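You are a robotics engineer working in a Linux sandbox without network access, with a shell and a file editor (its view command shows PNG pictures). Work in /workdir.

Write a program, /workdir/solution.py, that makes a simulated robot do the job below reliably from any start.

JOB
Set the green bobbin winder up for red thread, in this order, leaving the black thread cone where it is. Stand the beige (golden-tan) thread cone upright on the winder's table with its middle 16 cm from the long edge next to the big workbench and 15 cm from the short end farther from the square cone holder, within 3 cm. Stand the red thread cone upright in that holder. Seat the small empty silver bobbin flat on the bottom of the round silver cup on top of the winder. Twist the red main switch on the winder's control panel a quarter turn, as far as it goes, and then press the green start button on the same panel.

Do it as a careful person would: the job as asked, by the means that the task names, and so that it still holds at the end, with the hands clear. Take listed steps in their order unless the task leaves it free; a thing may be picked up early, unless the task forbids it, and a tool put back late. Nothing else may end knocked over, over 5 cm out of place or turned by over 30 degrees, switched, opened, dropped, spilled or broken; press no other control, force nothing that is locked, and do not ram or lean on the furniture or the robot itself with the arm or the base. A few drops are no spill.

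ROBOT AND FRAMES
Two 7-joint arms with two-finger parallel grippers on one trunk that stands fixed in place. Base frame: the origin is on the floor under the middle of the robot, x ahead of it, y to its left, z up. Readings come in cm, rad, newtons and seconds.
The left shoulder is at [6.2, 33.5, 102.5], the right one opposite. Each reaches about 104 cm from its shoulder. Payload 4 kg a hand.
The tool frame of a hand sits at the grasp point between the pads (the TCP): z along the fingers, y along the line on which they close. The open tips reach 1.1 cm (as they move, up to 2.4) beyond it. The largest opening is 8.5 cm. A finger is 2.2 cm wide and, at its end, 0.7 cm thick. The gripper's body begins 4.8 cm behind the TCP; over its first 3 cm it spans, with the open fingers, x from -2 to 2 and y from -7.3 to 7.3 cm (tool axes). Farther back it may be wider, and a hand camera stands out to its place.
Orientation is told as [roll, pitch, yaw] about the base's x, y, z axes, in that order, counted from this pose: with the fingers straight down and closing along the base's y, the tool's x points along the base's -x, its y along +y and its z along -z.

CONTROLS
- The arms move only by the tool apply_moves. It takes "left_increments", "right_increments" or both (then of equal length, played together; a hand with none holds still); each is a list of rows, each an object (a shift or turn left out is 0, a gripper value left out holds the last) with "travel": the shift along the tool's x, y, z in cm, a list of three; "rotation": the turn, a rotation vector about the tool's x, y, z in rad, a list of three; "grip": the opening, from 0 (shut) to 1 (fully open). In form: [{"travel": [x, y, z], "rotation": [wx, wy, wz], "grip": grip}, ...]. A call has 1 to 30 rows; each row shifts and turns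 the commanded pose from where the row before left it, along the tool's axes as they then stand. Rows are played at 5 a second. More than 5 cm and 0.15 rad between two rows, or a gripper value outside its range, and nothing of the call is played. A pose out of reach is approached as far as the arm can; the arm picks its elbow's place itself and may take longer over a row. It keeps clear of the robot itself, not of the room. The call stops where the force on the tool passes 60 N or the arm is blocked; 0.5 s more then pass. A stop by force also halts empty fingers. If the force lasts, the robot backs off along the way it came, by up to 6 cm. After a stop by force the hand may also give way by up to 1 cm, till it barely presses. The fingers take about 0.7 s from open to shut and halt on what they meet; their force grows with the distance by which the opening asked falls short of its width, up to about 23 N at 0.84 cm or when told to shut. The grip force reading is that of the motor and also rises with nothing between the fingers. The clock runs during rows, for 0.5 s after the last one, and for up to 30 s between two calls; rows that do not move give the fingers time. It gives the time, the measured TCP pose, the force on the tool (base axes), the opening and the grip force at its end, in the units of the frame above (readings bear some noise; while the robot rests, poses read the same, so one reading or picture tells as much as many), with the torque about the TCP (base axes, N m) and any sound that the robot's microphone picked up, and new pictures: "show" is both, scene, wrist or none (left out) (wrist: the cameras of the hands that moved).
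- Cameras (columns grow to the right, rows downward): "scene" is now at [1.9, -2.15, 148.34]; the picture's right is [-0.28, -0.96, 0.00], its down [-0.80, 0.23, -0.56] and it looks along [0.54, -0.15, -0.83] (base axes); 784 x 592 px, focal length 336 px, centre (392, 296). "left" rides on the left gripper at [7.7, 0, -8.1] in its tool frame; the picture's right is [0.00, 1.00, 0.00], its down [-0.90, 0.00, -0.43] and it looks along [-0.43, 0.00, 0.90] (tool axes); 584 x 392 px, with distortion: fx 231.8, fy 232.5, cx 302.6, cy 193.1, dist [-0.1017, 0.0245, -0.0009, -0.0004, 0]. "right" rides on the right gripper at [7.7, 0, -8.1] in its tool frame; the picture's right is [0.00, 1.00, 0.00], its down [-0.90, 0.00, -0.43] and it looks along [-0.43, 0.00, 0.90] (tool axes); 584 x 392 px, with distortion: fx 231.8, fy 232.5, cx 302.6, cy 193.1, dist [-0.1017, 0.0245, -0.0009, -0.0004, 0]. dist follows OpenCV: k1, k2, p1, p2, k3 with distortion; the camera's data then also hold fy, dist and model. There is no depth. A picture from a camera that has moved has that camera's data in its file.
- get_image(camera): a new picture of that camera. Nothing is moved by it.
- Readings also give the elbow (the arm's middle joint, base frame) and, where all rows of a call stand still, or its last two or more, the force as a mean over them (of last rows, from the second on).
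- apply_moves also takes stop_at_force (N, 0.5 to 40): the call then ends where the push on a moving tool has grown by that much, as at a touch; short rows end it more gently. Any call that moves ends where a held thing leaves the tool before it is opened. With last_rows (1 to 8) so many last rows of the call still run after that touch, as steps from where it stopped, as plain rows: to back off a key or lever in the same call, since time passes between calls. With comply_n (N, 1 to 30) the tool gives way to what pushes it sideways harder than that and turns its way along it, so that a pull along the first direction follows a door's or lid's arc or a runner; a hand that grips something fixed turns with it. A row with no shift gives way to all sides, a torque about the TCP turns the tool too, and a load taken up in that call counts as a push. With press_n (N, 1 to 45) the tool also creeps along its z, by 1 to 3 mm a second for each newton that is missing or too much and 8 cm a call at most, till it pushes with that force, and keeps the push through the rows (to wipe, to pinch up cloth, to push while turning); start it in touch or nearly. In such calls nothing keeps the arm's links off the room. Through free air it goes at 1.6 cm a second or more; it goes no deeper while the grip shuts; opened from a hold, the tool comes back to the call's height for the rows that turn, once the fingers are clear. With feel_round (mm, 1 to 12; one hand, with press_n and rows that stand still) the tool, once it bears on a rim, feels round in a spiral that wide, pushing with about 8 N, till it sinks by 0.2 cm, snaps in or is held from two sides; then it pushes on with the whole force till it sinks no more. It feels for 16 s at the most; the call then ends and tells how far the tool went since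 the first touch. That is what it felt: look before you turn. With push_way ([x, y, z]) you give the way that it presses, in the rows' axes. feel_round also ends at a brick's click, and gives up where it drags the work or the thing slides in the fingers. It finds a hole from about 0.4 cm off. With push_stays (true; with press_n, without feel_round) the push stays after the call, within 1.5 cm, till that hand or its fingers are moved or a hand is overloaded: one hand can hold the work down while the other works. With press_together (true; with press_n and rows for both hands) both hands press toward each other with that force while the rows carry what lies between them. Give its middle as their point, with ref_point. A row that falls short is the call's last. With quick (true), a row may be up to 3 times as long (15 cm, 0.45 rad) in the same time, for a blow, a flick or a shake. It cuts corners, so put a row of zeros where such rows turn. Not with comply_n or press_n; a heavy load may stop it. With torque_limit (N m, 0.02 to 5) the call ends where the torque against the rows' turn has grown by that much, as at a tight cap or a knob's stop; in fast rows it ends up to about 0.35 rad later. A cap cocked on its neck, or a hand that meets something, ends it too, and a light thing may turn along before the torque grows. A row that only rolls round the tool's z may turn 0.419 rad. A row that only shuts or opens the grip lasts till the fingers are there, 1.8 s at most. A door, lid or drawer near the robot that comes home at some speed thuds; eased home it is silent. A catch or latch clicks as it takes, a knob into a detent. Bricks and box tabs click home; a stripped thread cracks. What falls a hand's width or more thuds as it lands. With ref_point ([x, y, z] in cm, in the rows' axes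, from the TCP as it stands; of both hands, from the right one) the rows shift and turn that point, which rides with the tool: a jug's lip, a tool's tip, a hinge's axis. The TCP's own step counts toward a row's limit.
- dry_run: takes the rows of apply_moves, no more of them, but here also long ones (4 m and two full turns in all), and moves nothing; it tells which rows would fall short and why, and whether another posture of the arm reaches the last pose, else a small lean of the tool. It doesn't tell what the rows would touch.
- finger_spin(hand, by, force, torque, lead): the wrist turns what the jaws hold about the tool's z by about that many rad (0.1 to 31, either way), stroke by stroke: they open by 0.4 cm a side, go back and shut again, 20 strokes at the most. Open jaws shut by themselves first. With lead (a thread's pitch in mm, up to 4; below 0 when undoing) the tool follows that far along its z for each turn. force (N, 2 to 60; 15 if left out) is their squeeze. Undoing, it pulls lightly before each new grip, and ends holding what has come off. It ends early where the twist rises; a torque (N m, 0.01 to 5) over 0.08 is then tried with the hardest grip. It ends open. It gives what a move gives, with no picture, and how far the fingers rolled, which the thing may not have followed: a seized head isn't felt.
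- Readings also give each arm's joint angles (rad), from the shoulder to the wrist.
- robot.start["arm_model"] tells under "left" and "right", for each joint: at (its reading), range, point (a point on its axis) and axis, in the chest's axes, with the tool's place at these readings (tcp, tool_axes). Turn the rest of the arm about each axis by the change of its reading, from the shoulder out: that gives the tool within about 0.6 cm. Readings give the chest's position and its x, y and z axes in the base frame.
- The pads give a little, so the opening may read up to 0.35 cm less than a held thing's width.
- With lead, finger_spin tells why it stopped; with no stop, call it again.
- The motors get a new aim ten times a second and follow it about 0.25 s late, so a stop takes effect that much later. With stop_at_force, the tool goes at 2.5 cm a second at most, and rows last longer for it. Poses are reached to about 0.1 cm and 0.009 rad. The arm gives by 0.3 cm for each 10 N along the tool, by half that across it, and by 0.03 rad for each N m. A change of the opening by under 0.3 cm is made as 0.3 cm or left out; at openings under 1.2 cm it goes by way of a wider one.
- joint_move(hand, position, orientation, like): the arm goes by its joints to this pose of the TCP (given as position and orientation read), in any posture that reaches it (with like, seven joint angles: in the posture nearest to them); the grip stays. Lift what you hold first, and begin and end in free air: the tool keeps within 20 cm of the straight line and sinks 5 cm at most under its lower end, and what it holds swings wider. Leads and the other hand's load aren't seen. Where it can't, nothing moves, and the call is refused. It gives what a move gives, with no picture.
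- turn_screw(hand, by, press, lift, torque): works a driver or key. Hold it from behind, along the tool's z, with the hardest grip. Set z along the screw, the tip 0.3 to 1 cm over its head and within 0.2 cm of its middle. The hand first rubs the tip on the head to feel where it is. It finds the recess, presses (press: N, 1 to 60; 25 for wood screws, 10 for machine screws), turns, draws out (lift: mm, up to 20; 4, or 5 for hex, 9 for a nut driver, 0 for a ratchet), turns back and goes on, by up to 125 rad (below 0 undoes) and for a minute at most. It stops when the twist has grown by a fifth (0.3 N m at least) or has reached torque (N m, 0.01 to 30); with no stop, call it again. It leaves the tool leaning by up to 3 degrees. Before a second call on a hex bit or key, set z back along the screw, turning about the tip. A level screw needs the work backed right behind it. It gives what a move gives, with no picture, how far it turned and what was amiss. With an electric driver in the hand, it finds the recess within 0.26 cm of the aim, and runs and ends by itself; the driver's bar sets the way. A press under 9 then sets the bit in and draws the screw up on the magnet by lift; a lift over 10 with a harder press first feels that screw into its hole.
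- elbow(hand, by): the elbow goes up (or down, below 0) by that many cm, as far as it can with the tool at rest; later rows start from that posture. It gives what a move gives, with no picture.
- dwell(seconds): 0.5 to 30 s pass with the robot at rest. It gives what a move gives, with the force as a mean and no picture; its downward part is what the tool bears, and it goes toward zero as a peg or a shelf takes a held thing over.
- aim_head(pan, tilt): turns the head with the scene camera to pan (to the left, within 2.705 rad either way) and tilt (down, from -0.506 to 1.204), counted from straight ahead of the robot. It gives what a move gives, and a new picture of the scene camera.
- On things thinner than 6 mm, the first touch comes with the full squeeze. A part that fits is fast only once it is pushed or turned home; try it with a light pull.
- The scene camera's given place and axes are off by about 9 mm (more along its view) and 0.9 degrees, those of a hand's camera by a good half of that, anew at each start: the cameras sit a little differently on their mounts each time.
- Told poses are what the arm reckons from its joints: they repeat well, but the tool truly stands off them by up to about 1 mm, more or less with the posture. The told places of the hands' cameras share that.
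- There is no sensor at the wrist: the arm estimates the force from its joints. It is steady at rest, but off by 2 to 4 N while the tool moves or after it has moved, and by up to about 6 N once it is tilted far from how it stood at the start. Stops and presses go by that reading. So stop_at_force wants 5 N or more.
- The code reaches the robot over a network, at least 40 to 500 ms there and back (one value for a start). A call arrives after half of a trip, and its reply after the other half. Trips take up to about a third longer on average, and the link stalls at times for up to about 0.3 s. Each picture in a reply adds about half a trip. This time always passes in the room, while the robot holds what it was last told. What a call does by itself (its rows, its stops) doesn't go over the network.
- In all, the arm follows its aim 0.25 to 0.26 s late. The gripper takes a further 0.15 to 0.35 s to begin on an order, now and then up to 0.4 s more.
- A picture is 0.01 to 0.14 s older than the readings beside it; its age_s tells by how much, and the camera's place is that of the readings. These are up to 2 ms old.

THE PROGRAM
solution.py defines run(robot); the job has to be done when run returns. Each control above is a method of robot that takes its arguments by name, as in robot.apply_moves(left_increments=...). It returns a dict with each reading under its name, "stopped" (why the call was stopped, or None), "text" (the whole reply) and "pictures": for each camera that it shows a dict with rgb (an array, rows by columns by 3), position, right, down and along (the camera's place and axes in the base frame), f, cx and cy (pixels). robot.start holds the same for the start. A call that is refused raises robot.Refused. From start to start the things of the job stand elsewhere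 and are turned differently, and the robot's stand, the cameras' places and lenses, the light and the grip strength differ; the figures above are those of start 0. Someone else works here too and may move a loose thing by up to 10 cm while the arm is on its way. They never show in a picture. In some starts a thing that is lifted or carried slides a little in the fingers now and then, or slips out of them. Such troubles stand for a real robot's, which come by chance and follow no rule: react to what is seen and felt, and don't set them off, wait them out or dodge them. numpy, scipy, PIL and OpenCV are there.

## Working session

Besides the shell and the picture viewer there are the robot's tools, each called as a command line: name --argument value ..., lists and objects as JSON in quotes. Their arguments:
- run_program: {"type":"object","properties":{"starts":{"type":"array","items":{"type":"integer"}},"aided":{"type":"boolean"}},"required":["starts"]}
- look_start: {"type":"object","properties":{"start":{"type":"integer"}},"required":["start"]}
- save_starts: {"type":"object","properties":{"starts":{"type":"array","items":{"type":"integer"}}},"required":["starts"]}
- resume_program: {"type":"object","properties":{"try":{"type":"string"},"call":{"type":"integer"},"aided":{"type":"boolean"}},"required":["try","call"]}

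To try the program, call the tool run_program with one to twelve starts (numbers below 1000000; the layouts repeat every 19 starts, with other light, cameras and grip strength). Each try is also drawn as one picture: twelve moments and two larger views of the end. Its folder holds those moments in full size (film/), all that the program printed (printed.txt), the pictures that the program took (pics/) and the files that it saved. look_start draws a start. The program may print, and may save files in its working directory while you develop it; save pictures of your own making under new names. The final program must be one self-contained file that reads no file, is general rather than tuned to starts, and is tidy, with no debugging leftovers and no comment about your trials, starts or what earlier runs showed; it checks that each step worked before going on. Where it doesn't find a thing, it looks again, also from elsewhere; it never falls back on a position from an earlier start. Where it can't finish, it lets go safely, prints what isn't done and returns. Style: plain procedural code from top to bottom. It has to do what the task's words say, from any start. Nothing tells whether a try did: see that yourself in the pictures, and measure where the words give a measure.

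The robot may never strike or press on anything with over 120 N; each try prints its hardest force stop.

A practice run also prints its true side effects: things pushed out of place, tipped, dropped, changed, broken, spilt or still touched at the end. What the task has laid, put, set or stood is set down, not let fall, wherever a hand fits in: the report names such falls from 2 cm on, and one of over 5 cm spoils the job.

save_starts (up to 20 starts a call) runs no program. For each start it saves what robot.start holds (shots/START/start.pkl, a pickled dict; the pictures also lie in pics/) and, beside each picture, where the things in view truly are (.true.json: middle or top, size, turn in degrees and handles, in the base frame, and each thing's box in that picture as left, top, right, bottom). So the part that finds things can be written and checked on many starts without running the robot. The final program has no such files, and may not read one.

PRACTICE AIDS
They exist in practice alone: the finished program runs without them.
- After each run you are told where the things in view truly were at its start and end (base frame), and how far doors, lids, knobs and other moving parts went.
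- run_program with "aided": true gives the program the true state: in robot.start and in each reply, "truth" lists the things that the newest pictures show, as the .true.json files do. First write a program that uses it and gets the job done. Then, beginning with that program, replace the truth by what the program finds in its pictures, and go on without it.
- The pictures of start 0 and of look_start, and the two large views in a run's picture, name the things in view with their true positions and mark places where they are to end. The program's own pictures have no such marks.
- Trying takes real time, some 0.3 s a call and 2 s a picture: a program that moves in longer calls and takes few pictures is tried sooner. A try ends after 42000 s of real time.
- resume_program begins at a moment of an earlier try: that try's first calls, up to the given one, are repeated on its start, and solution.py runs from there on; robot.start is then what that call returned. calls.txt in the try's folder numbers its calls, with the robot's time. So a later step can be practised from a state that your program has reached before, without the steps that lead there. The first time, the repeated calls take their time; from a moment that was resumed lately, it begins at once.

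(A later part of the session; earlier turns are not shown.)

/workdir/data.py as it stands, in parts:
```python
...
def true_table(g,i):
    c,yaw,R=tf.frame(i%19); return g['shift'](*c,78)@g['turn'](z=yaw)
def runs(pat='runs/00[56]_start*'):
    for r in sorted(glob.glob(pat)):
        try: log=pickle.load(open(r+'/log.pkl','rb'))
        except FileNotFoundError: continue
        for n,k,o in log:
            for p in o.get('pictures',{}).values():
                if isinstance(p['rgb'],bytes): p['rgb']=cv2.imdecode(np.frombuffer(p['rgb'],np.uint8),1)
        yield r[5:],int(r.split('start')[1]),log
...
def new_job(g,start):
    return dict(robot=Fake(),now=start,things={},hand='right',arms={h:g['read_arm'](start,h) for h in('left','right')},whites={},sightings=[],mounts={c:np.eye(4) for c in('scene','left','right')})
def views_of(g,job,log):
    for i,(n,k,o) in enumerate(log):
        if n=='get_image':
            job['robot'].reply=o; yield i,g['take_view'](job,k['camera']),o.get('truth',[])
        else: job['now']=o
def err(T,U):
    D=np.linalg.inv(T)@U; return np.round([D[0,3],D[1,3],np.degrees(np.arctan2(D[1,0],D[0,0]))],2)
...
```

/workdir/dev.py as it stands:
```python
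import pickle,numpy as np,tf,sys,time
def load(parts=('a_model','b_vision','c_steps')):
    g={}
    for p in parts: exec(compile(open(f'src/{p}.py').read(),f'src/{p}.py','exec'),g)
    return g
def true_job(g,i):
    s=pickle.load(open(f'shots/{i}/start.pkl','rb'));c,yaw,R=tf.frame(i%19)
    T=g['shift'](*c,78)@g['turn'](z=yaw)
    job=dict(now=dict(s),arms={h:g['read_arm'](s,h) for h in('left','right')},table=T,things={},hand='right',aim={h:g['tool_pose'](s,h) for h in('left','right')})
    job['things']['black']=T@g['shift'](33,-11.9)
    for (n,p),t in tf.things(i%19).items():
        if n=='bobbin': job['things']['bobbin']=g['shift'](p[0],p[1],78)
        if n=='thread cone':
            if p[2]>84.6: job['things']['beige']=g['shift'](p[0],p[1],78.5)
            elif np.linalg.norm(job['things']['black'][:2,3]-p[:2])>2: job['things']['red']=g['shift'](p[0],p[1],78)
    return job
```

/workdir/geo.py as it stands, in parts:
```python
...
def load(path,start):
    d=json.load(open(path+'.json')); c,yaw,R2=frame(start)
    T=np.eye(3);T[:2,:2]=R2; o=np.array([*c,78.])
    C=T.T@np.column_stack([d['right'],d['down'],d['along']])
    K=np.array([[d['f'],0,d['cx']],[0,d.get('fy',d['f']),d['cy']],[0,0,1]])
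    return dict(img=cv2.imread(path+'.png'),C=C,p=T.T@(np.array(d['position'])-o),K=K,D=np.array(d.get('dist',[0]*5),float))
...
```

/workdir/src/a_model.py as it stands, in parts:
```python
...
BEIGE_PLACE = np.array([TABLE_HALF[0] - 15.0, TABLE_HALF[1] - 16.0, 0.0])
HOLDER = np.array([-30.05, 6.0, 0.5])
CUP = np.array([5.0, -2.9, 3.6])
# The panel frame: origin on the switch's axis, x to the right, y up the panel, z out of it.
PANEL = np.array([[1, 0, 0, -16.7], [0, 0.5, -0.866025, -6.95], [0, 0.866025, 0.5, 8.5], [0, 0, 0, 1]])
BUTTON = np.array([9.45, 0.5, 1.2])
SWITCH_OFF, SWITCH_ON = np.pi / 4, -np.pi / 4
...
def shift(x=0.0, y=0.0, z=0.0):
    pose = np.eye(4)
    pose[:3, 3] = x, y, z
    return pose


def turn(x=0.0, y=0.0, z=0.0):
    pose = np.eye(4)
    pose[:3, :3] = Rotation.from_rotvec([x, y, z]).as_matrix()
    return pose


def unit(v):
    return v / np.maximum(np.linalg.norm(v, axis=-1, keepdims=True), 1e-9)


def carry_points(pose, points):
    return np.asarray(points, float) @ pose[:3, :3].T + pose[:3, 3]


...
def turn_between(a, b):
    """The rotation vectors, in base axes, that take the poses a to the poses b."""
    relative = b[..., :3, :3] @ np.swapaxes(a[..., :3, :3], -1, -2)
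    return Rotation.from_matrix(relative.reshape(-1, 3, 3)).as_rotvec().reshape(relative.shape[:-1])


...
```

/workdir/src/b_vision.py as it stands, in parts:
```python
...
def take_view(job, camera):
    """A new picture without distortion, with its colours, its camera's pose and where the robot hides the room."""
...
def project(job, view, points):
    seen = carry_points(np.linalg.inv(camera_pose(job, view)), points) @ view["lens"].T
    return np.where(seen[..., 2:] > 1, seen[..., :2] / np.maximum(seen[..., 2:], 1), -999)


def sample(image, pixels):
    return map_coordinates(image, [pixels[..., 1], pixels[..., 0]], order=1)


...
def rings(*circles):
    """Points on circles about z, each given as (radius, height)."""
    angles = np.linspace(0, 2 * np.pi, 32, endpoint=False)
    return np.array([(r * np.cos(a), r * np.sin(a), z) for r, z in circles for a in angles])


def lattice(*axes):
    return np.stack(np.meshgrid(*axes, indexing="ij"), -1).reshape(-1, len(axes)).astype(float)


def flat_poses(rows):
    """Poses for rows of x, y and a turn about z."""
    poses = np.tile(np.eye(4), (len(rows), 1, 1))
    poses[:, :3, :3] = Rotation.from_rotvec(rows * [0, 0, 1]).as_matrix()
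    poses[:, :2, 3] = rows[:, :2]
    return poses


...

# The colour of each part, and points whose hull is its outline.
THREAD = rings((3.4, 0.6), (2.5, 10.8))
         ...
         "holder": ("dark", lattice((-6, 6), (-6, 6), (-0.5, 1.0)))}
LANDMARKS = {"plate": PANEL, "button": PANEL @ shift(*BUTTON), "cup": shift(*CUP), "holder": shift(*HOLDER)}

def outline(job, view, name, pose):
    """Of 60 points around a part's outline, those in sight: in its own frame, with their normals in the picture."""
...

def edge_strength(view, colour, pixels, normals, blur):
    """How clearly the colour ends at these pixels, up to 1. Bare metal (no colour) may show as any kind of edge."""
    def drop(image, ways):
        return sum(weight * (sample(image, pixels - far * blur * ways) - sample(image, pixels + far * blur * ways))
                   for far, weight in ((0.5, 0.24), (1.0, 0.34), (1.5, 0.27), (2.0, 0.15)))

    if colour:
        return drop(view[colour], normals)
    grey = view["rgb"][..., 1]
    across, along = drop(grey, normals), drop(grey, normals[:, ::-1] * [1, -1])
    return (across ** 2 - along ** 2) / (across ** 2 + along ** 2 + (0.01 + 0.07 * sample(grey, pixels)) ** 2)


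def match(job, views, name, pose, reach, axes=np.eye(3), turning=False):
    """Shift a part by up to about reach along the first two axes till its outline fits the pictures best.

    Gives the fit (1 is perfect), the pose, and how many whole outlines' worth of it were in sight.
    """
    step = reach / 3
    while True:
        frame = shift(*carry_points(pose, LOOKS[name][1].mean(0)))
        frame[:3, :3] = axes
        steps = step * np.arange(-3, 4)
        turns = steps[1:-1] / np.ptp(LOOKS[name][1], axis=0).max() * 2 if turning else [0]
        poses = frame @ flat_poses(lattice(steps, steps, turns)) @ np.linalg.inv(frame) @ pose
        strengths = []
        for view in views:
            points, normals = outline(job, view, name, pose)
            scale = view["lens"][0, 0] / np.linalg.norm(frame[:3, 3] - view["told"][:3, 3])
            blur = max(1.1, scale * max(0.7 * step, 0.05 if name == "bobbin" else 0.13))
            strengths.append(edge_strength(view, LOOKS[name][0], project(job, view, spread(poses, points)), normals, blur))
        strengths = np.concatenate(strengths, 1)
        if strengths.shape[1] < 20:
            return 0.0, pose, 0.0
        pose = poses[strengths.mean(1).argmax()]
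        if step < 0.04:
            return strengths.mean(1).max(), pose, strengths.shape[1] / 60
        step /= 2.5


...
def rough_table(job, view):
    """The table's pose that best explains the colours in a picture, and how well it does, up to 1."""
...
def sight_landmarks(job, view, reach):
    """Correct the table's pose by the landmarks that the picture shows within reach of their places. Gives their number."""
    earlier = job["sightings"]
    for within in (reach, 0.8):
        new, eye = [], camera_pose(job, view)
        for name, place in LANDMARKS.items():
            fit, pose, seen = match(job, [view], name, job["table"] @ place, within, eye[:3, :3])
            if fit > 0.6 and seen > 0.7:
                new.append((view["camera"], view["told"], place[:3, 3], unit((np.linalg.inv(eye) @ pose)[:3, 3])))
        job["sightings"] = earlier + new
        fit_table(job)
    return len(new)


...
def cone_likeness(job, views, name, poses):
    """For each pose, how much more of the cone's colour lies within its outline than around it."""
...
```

```bash
cd /workdir; cat > v4.py <<'E'
from data import *
g=load(['a_model','b_vision']);globals().update(g)
obs=[];M0=[]
for ri,(r,i,log) in enumerate(runs()):
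    job=new_job(g,log[0][2]);T=job['table']=true_table(g,i);J=true_job(g,i);M0.append(T)
    for k,v,tr in views_of(g,job,log):
        job['things']={}
        items=[(n,T@P) for n,P in LANDMARKS.items()]
        for m,t in enumerate(t for t in tr if t['name']=='thread cone' and t['tilt']<1):
            P=shift(*t['centre'])@shift(z=-6.4);job['things'][m]=P
        for m,P in list(job['things'].items()):
            if P[2,3]<78.7:
                del job['things'][m];n=max(('red','beige','black'),key=lambda n:cone_likeness(job,[v],n,P[None])[0]);job['things'][n]=P
                if n!='black':items.append((n,P))
        for n,P in items:
            f,p,s=match(job,[v],n,P,1.5,v['told'][:3,:3])
            if f<.35 or s<.5: continue
            pts,nr=outline(job,v,n,p);px=project(job,v,carry_points(p,pts));ts=np.arange(-6,6.01,.25)
            prof=sample(v[LOOKS[n][0]],px[:,None]+ts[None,:,None]*nr[:,None]);d=prof[:,:-8]-prof[:,8:];j=d.argmax(1);ok=d.max(1)>.55
            w=np.clip(d-.6*d.max(1,keepdims=True),0,1)*(abs(np.arange(d.shape[1])-j[:,None])<7);t=(w*ts[4:-4]).sum(1)/(w.sum(1)+1e-9)
            e=(px+t[:,None]*nr)[ok][::2]
            if len(e)>6: obs.append((ri,n,P,v['told'],v['lens'],e))
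print(len(obs))
pickle.dump((obs,M0),open('/tmp/obs.pkl','wb'))
E
cat > v5.py <<'E'
from data import *
g=load(['a_model','b_vision']);globals().update(g)
obs,M0=pickle.load(open('/tmp/obs.pkl','rb'))
def rg(*c):
    a=np.linspace(0,2*np.pi,48,endpoint=False);return np.concatenate([np.c_[r*np.cos(a),r*np.sin(a),0*a+z] for r,z in c])
sq=lattice((-1,1),(-1,1),(0,))
mod={'plate':([0,0,.1,3,3],lambda p:sq*[p[3],p[4],0]+p[:3]),'button':([0,0,0,1.25,-.4],lambda p:rg((p[3],0),(p[3],p[4]))+p[:3]),'cup':([0,0,.5,3.5,3.45,-.3],lambda p:rg((p[3],p[2]),(p[4],p[5]))+[p[0],p[1],0]),
'holder':([0,0,6,6,1],lambda p:np.r_[sq*[p[2],p[3],0]+[p[0],p[1],-.5],sq*[p[2],p[3],0]+[p[0],p[1],p[4]]]),'red':([3.4,.6,2.5,10.8],lambda p:rg(p[:2],p[2:])),'beige':([3.4,.6,2.5,10.8],lambda p:rg(p[:2],p[2:]))}
ix={};x0=[]
for n,(p,f) in mod.items(): ix[n]=slice(len(x0),len(x0)+len(p));x0+=p
N=len(x0);x0=np.r_[x0,np.zeros(10*len(M0))]
sig=np.r_[np.ones(N),np.tile([.4,.4,.4,.008,.008,.008,.01,.06,.06,.001],len(M0))]
def parts(x):
    out=[];V={n:mod[n][1](x[ix[n]]) for n in mod};R=x[N:].reshape(-1,10)
    Ms=[shift(*m[:3])@turn(*m[3:6]) for m in R];Ds=[T@flat_poses(m[None,7:])[0]@np.linalg.inv(T) for m,T in zip(R,M0)]
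    for ri,n,P,told,K,e in obs:
        X=carry_points(np.linalg.inv(told@Ms[ri])@Ds[ri]@P,V[n]);px=X[:,:2]/X[:,2:]*(1+R[ri,6])*np.diag(K)[:2]+K[:2,2]
        h=px[cv2.convexHull(np.float32(px),returnPoints=False)[:,0]];nr=unit((np.roll(h,-1,0)-h)[:,::-1]*[1,-1])
        out.append((e@nr.T-(h*nr).sum(1)).max(1))
    return out
res=lambda x:np.concatenate(parts(x)+[(x-x0)/sig*2])
from scipy.sparse import lil_matrix
S=lil_matrix((len(res(x0)),len(x0)));k=0
for ri,n,P,told,K,e in obs: S[k:k+len(e),ix[n]]=1;S[k:k+len(e),N+10*ri:N+10*ri+10]=1;k+=len(e)
for j in range(len(x0)):S[k+j,j]=1
x=least_squares(res,x0,loss='cauchy',f_scale=.7,x_scale=sig,jac_sparsity=S,max_nfev=60,diff_step=None).x
np.set_printoptions(suppress=True,linewidth=150)
for n in mod: print(n,x[ix[n]].round(2),np.median(abs(np.concatenate([r for r,o in zip(parts(x),obs) if o[1]==n]))).round(2))
print((x[N:].reshape(-1,10)*[1,1,1,57.3,57.3,57.3,100,1,1,57.3]).round(2))
E
OMP_NUM_THREADS=1 python3 v4.py && OMP_NUM_THREADS=1 python3 v5.py
```

```text
Traceback (most recent call last):
  File "/workdir/v4.py", line 16, in <module>
    f,p,s=match(job,[v],n,P,1.5,v['told'][:3,:3])
          ~~~~~^^^^^^^^^^^^^^^^^^^^^^^^^^^^^^^^^^
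  File "src/b_vision.py", line 152, in match
    points, normals = outline(job, view, name, pose)
                      ~~~~~~~^^^^^^^^^^^^^^^^^^^^^^^
  File "src/b_vision.py", line 121, in outline
    seen = in_sight(job, view, carry_points(pose, points), [name])
  File "src/b_vision.py", line 69, in in_sight
    gaps = distance_to(winder_solids(job["table"]) + thing_solids(job, without),
                                                     ~~~~~~~~~~~~^^^^^^^^^^^^^^
  File "src/a_model.py", line 243, in thing_solids
    return [drum(pose, *part) for name, pose in job["things"].items() if name not in without for part in SHAPES[name]]
                                                                                                         ~~~~~~^^^^^^
KeyError: 0
```

```bash
cd /workdir; sed -i "s/^obs=\[\];M0=\[\]/obs=[];M0=[];SHAPES.update({k:CONE_SHAPE for k in range(3)})/" v4.py; OMP_NUM_THREADS=1 python3 v4.py && OMP_NUM_THREADS=1 python3 v5.py
```

```text
556
plate [ 0.01 -0.03  0.2   3.12  3.12] 0.46
button [-0.06  0.06  0.01  1.22 -0.54] 0.4
cup [-0.04 -0.02  0.63  3.71  3.46 -0.09] 0.61
holder [ 0.03 -0.01  5.84  5.82  0.77] 0.6
red [ 3.38  1.15  2.56 10.8 ] 0.81
beige [ 3.46  1.08  2.61 10.82] 0.76
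[[-0.34  0.05  0.04 -0.14  0.01  0.06  0.12  0.   -0.    0.  ]
 [ 0.24  0.09 -0.05 -0.    0.15  0.01 -0.06 -0.    0.01  0.  ]
 [-0.08  0.03  0.38 -0.04 -0.06 -0.03  0.63 -0.   -0.   -0.  ]
 [-0.54  0.46  0.03 -0.3  -0.37 -0.08  0.08  0.01  0.   -0.  ]
 [ 0.06 -0.27 -0.14  0.22  0.12  0.09 -0.31 -0.   -0.    0.  ]
 [-0.04  0.16 -0.34 -0.18  0.08 -0.03 -0.35  0.    0.    0.  ]
 [ 0.23 -0.57  0.09  0.41  0.1   0.05  0.18 -0.   -0.01 -0.  ]
 [ 0.21  0.08 -0.35  0.02  0.16  0.19 -0.56 -0.    0.    0.  ]
 [-0.04  0.27  0.01 -0.26  0.01  0.12  0.05  0.    0.    0.  ]]
```

```bash
cd /workdir; python3 - <<'E'
s=open('v5.py').read()
a=s.index('x=least_squares');b=s.index('np.set_print')
s=s[:a]+'''from scipy.optimize._numdiff import approx_derivative
x=x0.copy()
for it in range(25):
    r=res(x);J=approx_derivative(res,x,method='2-point',abs_step=sig*1e-3,sparsity=S).toarray();w=1/np.sqrt(1+(r/.7)**2);w[-len(x):]=1
    x=x-np.linalg.lstsq(J*w[:,None],r*w,rcond=None)[0]
'''+s[b:]
open('v5.py','w').write(s)
E
OMP_NUM_THREADS=1 python3 v5.py
```

```text
plate [-0.03  0.02  0.1   3.13  3.13] 0.31
button [-0.07  0.14 -0.    1.22 -0.6 ] 0.28
cup [-0.04  0.03  0.71  3.71  3.72  0.42] 0.44
holder [0.03 0.09 5.86 5.84 0.77] 0.4
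red [ 3.37  1.25  2.57 10.84] 0.6
beige [ 3.44  1.16  2.61 10.94] 0.57
[[-0.55 -0.12 -0.03 -0.46  0.47  0.01  0.27  0.01 -0.07  0.06]
 [ 0.24  0.06 -0.16  0.1   0.18 -0.09  0.17  0.03  0.03  0.06]
 [-0.15 -0.09  0.62 -0.15  0.04  0.03 -0.15 -0.02 -0.03 -0.03]
 [-0.56  0.36 -0.07 -0.45 -0.36 -0.09  0.22 -0.   -0.03 -0.04]
 [-0.12 -0.5  -0.72 -0.07  0.43  0.21 -0.17  0.01 -0.03 -0.01]
 [-0.09  0.04 -0.52 -0.32  0.18 -0.11  0.08 -0.02  0.    0.04]
 [ 0.25 -0.44  0.22  0.85  0.14  0.34 -0.16  0.08 -0.06 -0.05]
 [ 0.26  0.22 -0.78  0.4   0.14  0.52  0.05  0.01 -0.05  0.  ]
 [-0.08 -0.13 -0.03 -0.82 -0.01  0.51  0.61  0.07  0.03  0.03]]
```

```bash
cd /workdir; python3 - <<'E'
s=open('src/b_vision.py').read()
a=s.index('# The colour of each part');b=s.index('LANDMARKS =')
s=s[:a]+'''# The colour of each part, points whose hull is its outline, and how far off that outline its edge may be.
THREAD = rings((3.4, 1.2), (2.58, 10.85))
LOOKS = {"beige": ("beige", THREAD, 0.25), "red": ("red", THREAD, 0.25), "black": ("black", THREAD, 0.3),
         "bobbin": (None, rings((1.25, 0.0), (1.25, 1.4)), 0.06), "cup": ("silver", rings((3.65, 0.3), (3.7, 0.7)), 0.17),
         "plate": ("yellow", lattice((-3.1, 3.1), (-3.1, 3.1), (0.1,)), 0.13),
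         "button": ("green", rings((1.22, -0.6), (1.22, 0)), 0.1),
         "holder": ("dark", lattice((-5.85, 5.85), (-5.85, 5.85), (-0.5, 0.8)), 0.2)}
'''+s[b:]
s=s.replace('0.05 if name == "bobbin" else 0.13','LOOKS[name][2]').replace('if fit > 0.6 and seen > 0.7','if fit > 0.5 and seen > 0.55')
open('src/b_vision.py','w').write(s)
s=open('src/a_model.py').read()
s=s.replace('[9.45, 0.5, 1.2]','[9.4, 0.62, 1.2]').replace('[-30.05, 6.0, 0.5]','[-30.03, 6.05, 0.5]').replace('[5.0, -2.9, 3.6]','[4.97, -2.88, 3.6]')
open('src/a_model.py','w').write(s)
E
cat > v6.py <<'E'
from data import *
g=load(['a_model','b_vision']);globals().update(g)
for r,i,log in runs():
    job=new_job(g,log[0][2]);job['robot'].reply=log[0][2];T=true_table(g,i);J=true_job(g,i)
    sv=take_view(job,'scene');f,job['table']=rough_table(job,sv);n=sight_landmarks(job,sv,2);o=f'{r} {n}';V=[];o2=''
    for k,v,tr in views_of(g,job,log):
        job['things']={}
        for t in tr:
            if t.get('tilt',9)<3 and t['name']=='thread cone' and t['centre'][2]<85:
                P=shift(*t['centre'])@shift(z=-6.4);n=max(('red','beige','black'),key=lambda n:cone_likeness(job,[v],n,P[None])[0])
                if np.linalg.norm((P-J['things']['black'])[:2,3])<2: job['things']['black']=P
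                elif n!='black': job['things'][n]=P
            if t['name']=='bobbin' and job['now']['right_width']>3: job['things']['bobbin']=shift(*t['centre'])@shift(z=-.7)
        th=job['things']
        if len(V)<3: job['things']={}
        n=sight_landmarks(job,v,4.5 if not V else 2 if len(V)<3 else 1);V.append(v)
        if len(V)<4 or len(V)%6==0: o+=f' n{n}{err(T,job["table"])}'
        if len(V)>3:
          for name,P in th.items():
            if np.linalg.norm(P[:3,3]-v['told'][:3,3])<33:
                f,p,s=match(job,[v],name,shift(.5,.4)@P,1.8)
                if s>.4: o2+=f' {name[:3]}#{k} {f:.2f}/{s:.1f}/{np.linalg.norm((p-P)[:3,3]):.2f}'
    M=job['mounts']['right'];print(o,err(T,job['table']),M[:3,3].round(2),np.degrees(turn_between(np.eye(4),M)).round(2));print('    ',o2)
    job['now']=log[0][2];job['things']=dict(J['things']);o=''
    for name,P in J['things'].items():
        f,p,s=match(job,[sv],name,P,1.8);o+=f' {name} {f:.2f}/{s:.1f}/{np.linalg.norm((p-P)[:3,3]):.2f}'
    print('     scene',o)
E
OMP_NUM_THREADS=1 python3 v6.py
```

```text
005_start0 4 n4[ 0.51 -0.26  0.09] n4[ 0.08 -0.16  0.34] n2[ 0.04 -0.07  0.37] n0[ 0.11 -0.06  0.06] n0[ 0.11 -0.06  0.06] n1[-0.01 -0.05  0.18] n2[-0.   -0.05  0.17] [ 0.   -0.06  0.16] [-0.45 -0.04  0.07] [-0.32  0.26 -0.03]
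      bei#18 0.95/1.0/0.18 bei#21 0.97/1.0/0.22 bla#29 0.98/0.4/0.10 bei#33 0.99/1.0/0.17 red#35 0.99/1.0/0.16 bei#38 0.89/1.0/0.25 red#38 0.98/1.0/0.20 bla#38 0.65/1.0/0.11 bei#42 0.85/1.0/0.24 bla#42 0.66/1.0/0.16 red#48 0.98/1.0/0.14 bei#51 0.90/1.0/0.33 red#51 0.95/1.0/0.21 bla#51 0.67/1.0/0.20 bei#55 0.88/1.0/0.20 bla#55 0.68/1.0/0.11 red#63 0.96/1.0/0.08 bob#70 0.75/1.0/0.11 bob#73 0.73/1.0/0.12 bob#85 0.78/1.0/0.12 red#93 0.91/0.7/0.23 bob#109 0.64/0.9/0.20
     scene  black 0.28/0.7/2.88 beige 0.66/1.0/0.37 red 0.71/1.0/0.25 bobbin 0.47/1.0/0.46
006_start1 0 n4[-0.14  0.17 -0.02] n3[-0.05  0.34  0.06] n2[0.   0.27 0.13] n0[-0.07  0.24  0.33] n0[-0.07  0.24  0.33] n1[-0.01  0.14  0.19] n3[0.02 0.08 0.06] [0.02 0.08 0.06] [ 0.29  0.07 -0.09] [ 0.2   0.06 -0.16]
      bei#17 0.88/1.0/0.16 bei#20 0.89/1.0/0.14 bei#32 0.93/1.0/0.31 bob#32 0.56/1.0/0.31 red#35 0.89/1.0/0.31 bei#38 0.81/1.0/0.35 red#38 0.86/0.9/0.30 bob#38 0.33/1.0/0.40 bla#38 0.70/0.8/0.41 bei#42 0.61/0.9/0.56 bob#42 0.48/1.0/0.14 bla#42 0.61/0.8/0.35 red#50 0.81/1.0/0.26 bei#56 0.62/0.9/0.31 bob#56 0.50/1.0/0.44 bob#59 0.52/1.0/0.28 bei#63 0.97/0.4/0.34 bob#71 0.22/1.0/2.15 red#78 0.89/0.7/0.12 bob#89 0.45/1.0/1.02
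     scene  black 0.50/0.8/0.37 beige 0.50/1.0/0.57 red 0.78/1.0/0.62 bobbin 0.46/1.0/1.55
006_start12 3 n4[ 0.15 -0.5  -0.22] n4[ 0.   -0.26 -0.17] n2[-0.02 -0.05 -0.07] n0[ 0.01 -0.05 -0.11] n0[ 0.01 -0.05 -0.11] n1[ 0.04 -0.06 -0.13] n3[-0.   -0.04 -0.13] [-0.   -0.04 -0.13] [-0.11 -0.01  0.62] [ 0.01 -0.01 -0.02]
      bei#18 0.84/1.0/0.11 bei#21 0.84/1.0/0.07 bei#33 0.92/1.0/0.11 red#36 0.88/1.0/0.11 bei#39 0.84/1.0/0.21 red#39 0.87/0.9/0.22 bla#39 0.60/0.8/0.05 bei#43 0.68/0.9/0.12 bla#43 0.62/0.9/0.06 red#51 0.80/1.0/0.15 bob#56 0.39/1.0/0.69 bob#59 0.66/1.0/0.08 bob#71 0.27/1.0/0.51 red#78 0.87/0.7/0.09 bob#89 0.60/0.7/0.26
     scene  black 0.41/0.7/2.89 beige 0.53/1.0/0.36 red 0.72/1.0/0.47 bobbin 0.49/1.0/1.78
006_start17 1 n3[ 0.81  0.02 -0.21] n3[ 0.25  0.02 -0.4 ] n2[ 0.22 -0.05 -0.46] n0[-0.02 -0.02 -0.06] n0[-0.02 -0.02 -0.06] n1[ 0.   -0.02 -0.03] n3[-0.04 -0.03 -0.1 ] [-0.04 -0.03 -0.1 ] [-0.56  0.4  -0.03] [-0.39 -0.38 -0.08]
      bei#18 0.95/1.0/0.04 bei#21 0.93/1.0/0.09 red#29 0.80/0.4/0.10 bla#29 0.77/0.9/0.02 bei#33 0.98/1.0/0.07 red#33 0.84/0.8/0.24 red#36 0.88/1.0/0.15 bla#36 0.50/0.5/0.19 bei#39 0.81/0.7/0.09 red#39 0.85/0.8/0.07 bla#39 0.62/0.6/0.26 bei#43 0.65/0.8/0.15 bla#43 0.44/0.6/0.81 red#51 0.77/1.0/0.11 bob#55 0.46/1.0/0.25 bob#58 0.30/0.7/1.84 bob#70 0.58/1.0/0.07 red#77 0.83/0.7/0.06 bob#88 0.40/1.0/1.80
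     scene  black 0.52/0.8/1.52 beige 0.70/1.0/0.10 red 0.72/1.0/0.66 bobbin 0.38/0.8/0.42
006_start18 4 n4[0.04 0.29 0.42] n3[-0.    0.    0.34] n2[-0.02  0.01  0.34] n0[-0.01  0.05  0.36] n0[-0.01  0.05  0.36] [-0.02  0.04  0.3 ] [ 0.05 -0.38 -0.64] [0.15 0.18 0.02]
      bei#19 0.93/1.0/0.18 bei#22 0.98/1.0/0.17 bla#30 0.95/0.7/0.05 bei#34 0.99/1.0/0.17 red#36 0.96/1.0/0.11 bei#39 0.86/0.6/0.49 red#39 0.98/1.0/0.21 bla#39 0.72/1.0/0.15 bei#43 0.88/0.6/0.48 bla#43 0.68/1.0/0.14
     scene  black 0.38/0.8/0.23 beige 0.80/1.0/0.28 red 0.72/1.0/0.21 bobbin 0.33/1.0/0.76
006_start3 3 n4[0.02 0.3  0.12] n4[-0.09 -0.01  0.03] n2[-0.04  0.02  0.16] n0[-0.07  0.02  0.23] n0[-0.07  0.02  0.23] n0[-0.07  0.02  0.23] n2[-0.06  0.03  0.22] n3[-0.05  0.03  0.14] [-0.06  0.03  0.15] [-0.04  0.09 -0.54] [-0.23  0.05 -0.21]
      bei#18 0.91/1.0/0.11 bei#21 0.92/1.0/0.12 bla#29 0.95/0.6/0.06 bei#33 0.99/1.0/0.12 red#35 0.97/1.0/0.05 red#38 0.99/1.0/0.07 bla#38 0.61/0.8/0.06 bla#42 0.42/0.9/0.22 red#48 0.98/1.0/0.04 red#51 0.99/1.0/0.06 bla#51 0.58/0.8/0.10 bla#55 0.50/0.9/0.28 red#61 0.99/1.0/0.11 red#64 0.98/1.0/0.16 bla#64 0.66/0.9/0.14 bla#68 0.47/0.9/0.52 red#76 0.97/1.0/0.11 bob#84 0.19/1.0/2.26 bob#87 0.17/1.0/3.05 bei#95 0.94/0.5/0.06 bob#99 0.79/1.0/0.19 red#107 0.88/0.7/0.15 bob#118 0.61/1.0/0.07
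     scene  black 0.48/0.7/0.19 beige 0.72/1.0/0.00 red 0.79/1.0/0.38 bobbin 0.33/1.0/0.49
006_start6 2 n3[-0.38 -0.64 -0.52] n3[-0.11 -0.37 -0.2 ] n2[-0.   -0.14 -0.05] n0[-0.   -0.08 -0.12] n0[-0.   -0.08 -0.12] n2[ 0.03 -0.07 -0.23] n3[ 0.06 -0.08 -0.19] [ 0.06 -0.08 -0.19] [ 0.17 -0.37  0.21] [0.98 0.26 0.28]
      bei#18 0.92/1.0/0.14 bei#21 0.86/1.0/0.08 red#29 0.87/0.8/0.15 bla#29 0.76/1.0/0.24 bei#33 0.98/1.0/0.17 red#35 0.99/1.0/0.22 red#38 0.88/1.0/0.16 bla#38 0.69/0.9/0.33 bla#42 0.52/1.0/0.41 red#50 0.96/1.0/0.09 bob#55 0.34/1.0/0.85 bob#58 0.64/0.8/0.12 bob#70 0.74/1.0/0.07 red#82 0.81/0.8/0.04 bob#93 0.67/1.0/0.89
     scene  black 0.22/0.7/2.58 beige 0.68/1.0/0.30 red 0.72/1.0/0.85 bobbin 0.68/0.6/0.54
006_start7 4 n4[-0.17  0.37 -0.12] n4[-0.04 -0.03 -0.2 ] n2[ 0.02 -0.01 -0.06] n0[ 0.04 -0.02 -0.11] n0[ 0.04 -0.02 -0.11] n0[ 0.04 -0.02 -0.11] n2[-0.03  0.04  0.02] [-0.01  0.05  0.02] [ 0.33  0.19 -0.7 ] [0.47 0.01 0.38]
      bei#12 0.86/1.0/0.16 bei#15 0.85/0.9/0.21 bei#27 0.91/1.0/0.22 red#29 0.87/1.0/0.35 bei#32 0.86/0.9/0.10 red#32 0.84/0.8/0.30 bla#32 0.64/0.7/0.14 bei#36 0.87/1.0/0.20 bla#36 0.43/0.8/0.04 red#42 0.86/1.0/0.29 bla#42 0.59/0.7/0.19 bei#45 0.84/0.8/0.16 red#45 0.84/0.8/0.24 bla#45 0.53/0.6/0.24 bei#49 0.81/0.9/0.11 bla#49 0.31/0.7/2.48 red#57 0.81/1.0/0.20 bei#62 0.91/1.0/0.07 bob#62 0.33/1.0/0.76 bla#62 0.89/0.8/0.36 bei#65 0.90/0.7/0.08 bob#65 0.66/1.0/0.03 bei#69 0.88/0.8/0.06 bei#73 0.95/0.4/0.33 bob#77 0.61/1.0/0.13 red#85 0.89/0.8/0.13 bob#96 0.43/1.0/1.33
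     scene  black 0.59/1.0/0.60 beige 0.77/0.9/0.14 red 0.71/1.0/0.37 bobbin 0.54/1.0/0.51
006_start9 2 n4[ 0.09 -0.02  0.34] n4[-0.01 -0.09  0.3 ] n2[-0.03  0.01  0.34] n2[-0.02  0.05  0.38] [-0.02  0.06  0.39] [0.04 0.   0.18] [-0.64 -0.27  0.12]
     
     scene  black 0.29/0.8/0.58 beige 0.63/1.0/0.41 red 0.73/1.0/0.28 bobbin 0.57/1.0/0.98
```

```bash
cd /workdir; python3 - <<'E'
s=open('src/b_vision.py').read()
s=s.replace('''    step = reach / 3
    while True:
        frame = shift(*carry_points(pose, LOOKS[name][1].mean(0)))
        frame[:3, :3] = axes
        steps = step * np.arange(-3, 4)
        turns = steps[1:-1] / np.ptp(LOOKS[name][1], axis=0).max() * 2 if turning else [0]
''','''    colour, corners, slack = LOOKS[name]
    size = np.ptp(corners, axis=0).max()
    step = min(reach / 3, size / 17)
    while True:
        frame = shift(*carry_points(pose, corners.mean(0)))
        frame[:3, :3] = axes
        steps = step * np.arange(-round(reach / step), round(reach / step) + 1)
        turns = steps[1:-1] * 2 / size if turning else [0]
''').replace('LOOKS[name][2]','slack').replace('edge_strength(view, LOOKS[name][0],','edge_strength(view, colour,').replace('        step /= 2.5\n','        reach, step = 1.2 * step, 0.4 * step\n')
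open('src/b_vision.py','w').write(s)
E
cat > v7.py <<'E'
from data import *
g=load(['a_model','b_vision']);globals().update(g)
def mk(eps,tw,lin):
  def es(view, colour, pixels, normals, blur):
    def drop(image, ways):
        return sum(weight * (sample(image, pixels - far * blur * ways) - sample(image, pixels + far * blur * ways))
                   for far, weight in ((0.5, 0.24), (1.0, 0.34), (1.5, 0.27), (2.0, 0.15)))
    if colour: return drop(view[colour], normals)
    r,gr,b=np.log(view['rgb']+.1).transpose(2,0,1)
    a,t=drop(r,normals),drop(r,normals[:, ::-1] * [1, -1])
    e=(a*a-t*t)/(a*a+t*t+eps**2) if not lin else (abs(a)-2*abs(t))/(abs(a)+2*abs(t)+eps)
    return (1-tw)*e+tw*np.tanh(drop(b-(r+gr)/2,normals)/.025)
  return es
V=[(.07,0,0),(.04,0,0),(.12,0,0),(.07,.35,0),(.04,0,1),(.04,.35,1),(.04,.5,1)]
print(V)
for r,i,log in runs():
    job=new_job(g,log[0][2]);T=job['table']=true_table(g,i)
    for k,v,tr in views_of(g,job,log):
        sight_landmarks(job,v,1.5)
        for t in tr:
            if t['name']=='bobbin' and job['now']['right_width']>4:
                P=shift(*t['centre'])@shift(z=-.7)
                if np.linalg.norm(P[:3,3]-v['told'][:3,3])>30: continue
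                o=''
                for a in V:
                    g['edge_strength']=mk(*a);f,p,s=match(job,[v],'bobbin',shift(.5,.4)@P,1.8)
                    bg=[match(job,[v],'bobbin',shift(x,y)@P,1.8) for x,y in((5,0),(-5,0),(0,5),(0,-5),(4,4),(-4,-4))]
                    o+=f' | {f:.2f} {max([0]+[b[0] for b in bg if b[2]>.65]):.2f} d{np.linalg.norm((p-P)[:3,3]):.1f}'
                if s>.5: print(i,k,f'{s:.1f}',o)
E
OMP_NUM_THREADS=1 python3 v7.py
```

```text
[(0.07, 0, 0), (0.04, 0, 0), (0.12, 0, 0), (0.07, 0.35, 0), (0.04, 0, 1), (0.04, 0.35, 1), (0.04, 0.5, 1)]
0 70 1.0  | 0.76 0.21 d0.1 | 0.80 0.26 d0.1 | 0.69 0.15 d0.1 | 0.82 0.20 d0.1 | 0.39 0.08 d0.1 | 0.57 0.08 d0.1 | 0.65 0.12 d0.1
0 73 1.0  | 0.74 0.14 d0.1 | 0.78 0.20 d0.1 | 0.68 0.09 d0.1 | 0.75 0.24 d0.1 | 0.38 0.02 d0.1 | 0.51 0.07 d0.1 | 0.57 0.09 d0.1
0 85 1.0  | 0.77 0.39 d0.2 | 0.82 0.44 d0.2 | 0.69 0.34 d0.1 | 0.60 0.29 d0.1 | 0.41 0.16 d0.1 | 0.36 0.19 d0.1 | 0.34 0.23 d0.2
1 32 1.0  | 0.50 0.18 d0.3 | 0.59 0.27 d0.4 | 0.36 0.08 d0.3 | 0.65 0.22 d0.3 | 0.21 0.01 d0.4 | 0.46 0.12 d0.4 | 0.58 0.20 d0.3
1 38 1.0  | 0.58 0.15 d0.3 | 0.66 0.20 d0.3 | 0.47 0.12 d0.3 | 0.69 0.20 d0.2 | 0.33 0.05 d0.3 | 0.51 0.10 d0.3 | 0.59 0.15 d0.3
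1 42 1.0  | 0.51 0.23 d0.1 | 0.60 0.37 d0.2 | 0.39 0.13 d0.2 | 0.64 0.22 d0.2 | 0.25 0.08 d0.2 | 0.48 0.15 d0.2 | 0.57 0.19 d0.2
1 56 1.0  | 0.60 0.20 d0.2 | 0.70 0.26 d0.1 | 0.45 0.12 d0.2 | 0.70 0.14 d0.2 | 0.30 0.06 d0.2 | 0.52 0.12 d0.2 | 0.61 0.15 d0.2
1 59 1.0  | 0.54 0.14 d0.3 | 0.63 0.21 d0.3 | 0.40 0.08 d0.3 | 0.62 0.08 d0.3 | 0.24 0.00 d0.3 | 0.43 0.04 d0.3 | 0.51 0.06 d0.3
1 71 1.0  | 0.66 0.35 d0.1 | 0.75 0.38 d0.1 | 0.54 0.30 d0.1 | 0.54 0.26 d0.1 | 0.33 0.10 d0.1 | 0.33 0.11 d0.2 | 0.33 0.15 d0.2
12 56 1.0  | 0.69 0.18 d0.1 | 0.76 0.23 d0.1 | 0.57 0.15 d0.1 | 0.78 0.17 d0.1 | 0.36 0.13 d0.1 | 0.57 0.10 d0.1 | 0.65 0.12 d0.1
12 59 1.0  | 0.64 0.24 d0.1 | 0.70 0.27 d0.1 | 0.53 0.21 d0.1 | 0.74 0.19 d0.1 | 0.33 0.06 d0.1 | 0.53 0.08 d0.1 | 0.63 0.10 d0.1
12 71 1.0  | 0.67 0.35 d0.2 | 0.75 0.40 d0.2 | 0.55 0.30 d0.1 | 0.57 0.28 d0.1 | 0.37 0.13 d0.2 | 0.37 0.11 d0.2 | 0.38 0.16 d0.2
17 55 1.0  | 0.64 0.15 d0.1 | 0.68 0.19 d0.1 | 0.54 0.11 d0.1 | 0.69 0.21 d0.1 | 0.30 0.02 d0.1 | 0.48 0.06 d0.1 | 0.55 0.11 d0.1
17 58 1.0  | 0.33 0.02 d0.6 | 0.47 0.01 d0.6 | 0.34 0.00 d0.0 | 0.57 0.23 d0.0 | 0.14 0.00 d0.6 | 0.37 0.09 d0.0 | 0.47 0.14 d0.0
17 70 1.0  | 0.60 0.36 d0.0 | 0.66 0.38 d0.0 | 0.49 0.32 d0.0 | 0.45 0.27 d0.0 | 0.26 0.12 d0.0 | 0.23 0.09 d0.0 | 0.22 0.17 d0.1
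3 84 1.0  | 0.61 0.13 d0.2 | 0.70 0.20 d0.2 | 0.48 0.14 d0.2 | 0.64 0.21 d0.2 | 0.30 0.06 d0.2 | 0.44 0.06 d0.1 | 0.50 0.12 d0.1
3 87 1.0  | 0.52 0.12 d0.1 | 0.59 0.18 d0.1 | 0.43 0.08 d0.1 | 0.59 0.26 d0.1 | 0.21 0.01 d0.1 | 0.38 0.06 d0.1 | 0.46 0.12 d0.1
3 99 1.0  | 0.78 0.22 d0.2 | 0.84 0.26 d0.2 | 0.66 0.19 d0.2 | 0.36 0.15 d2.4 | 0.42 0.06 d0.2 | 0.15 0.07 d2.5 | 0.24 0.09 d2.4
6 55 1.0  | 0.72 0.22 d0.2 | 0.78 0.28 d0.2 | 0.64 0.15 d0.2 | 0.69 0.19 d0.2 | 0.38 0.02 d0.2 | 0.46 0.03 d0.2 | 0.50 0.05 d0.2
6 58 0.9  | 0.68 0.12 d0.2 | 0.75 0.14 d0.2 | 0.57 0.11 d0.2 | 0.62 0.14 d0.2 | 0.07 0.04 d0.9 | 0.38 0.06 d0.2 | 0.42 0.07 d0.1
6 70 1.0  | 0.75 0.32 d0.0 | 0.80 0.42 d0.1 | 0.65 0.24 d0.0 | 0.46 0.32 d0.1 | 0.43 0.07 d0.0 | 0.25 0.15 d0.1 | 0.21 0.21 d0.2
7 62 1.0  | 0.60 0.25 d0.1 | 0.70 0.32 d0.1 | 0.47 0.15 d0.1 | 0.72 0.21 d0.1 | 0.32 0.10 d0.1 | 0.53 0.11 d0.1 | 0.63 0.17 d0.1
7 65 1.0  | 0.69 0.23 d0.0 | 0.75 0.29 d0.1 | 0.57 0.14 d0.0 | 0.74 0.20 d0.1 | 0.33 0.05 d0.1 | 0.50 0.09 d0.1 | 0.59 0.14 d0.1
7 77 1.0  | 0.60 0.27 d0.1 | 0.70 0.31 d0.1 | 0.46 0.26 d0.1 | 0.44 0.18 d0.2 | 0.35 0.06 d0.1 | 0.26 0.05 d0.1 | 0.26 0.14 d0.3
```

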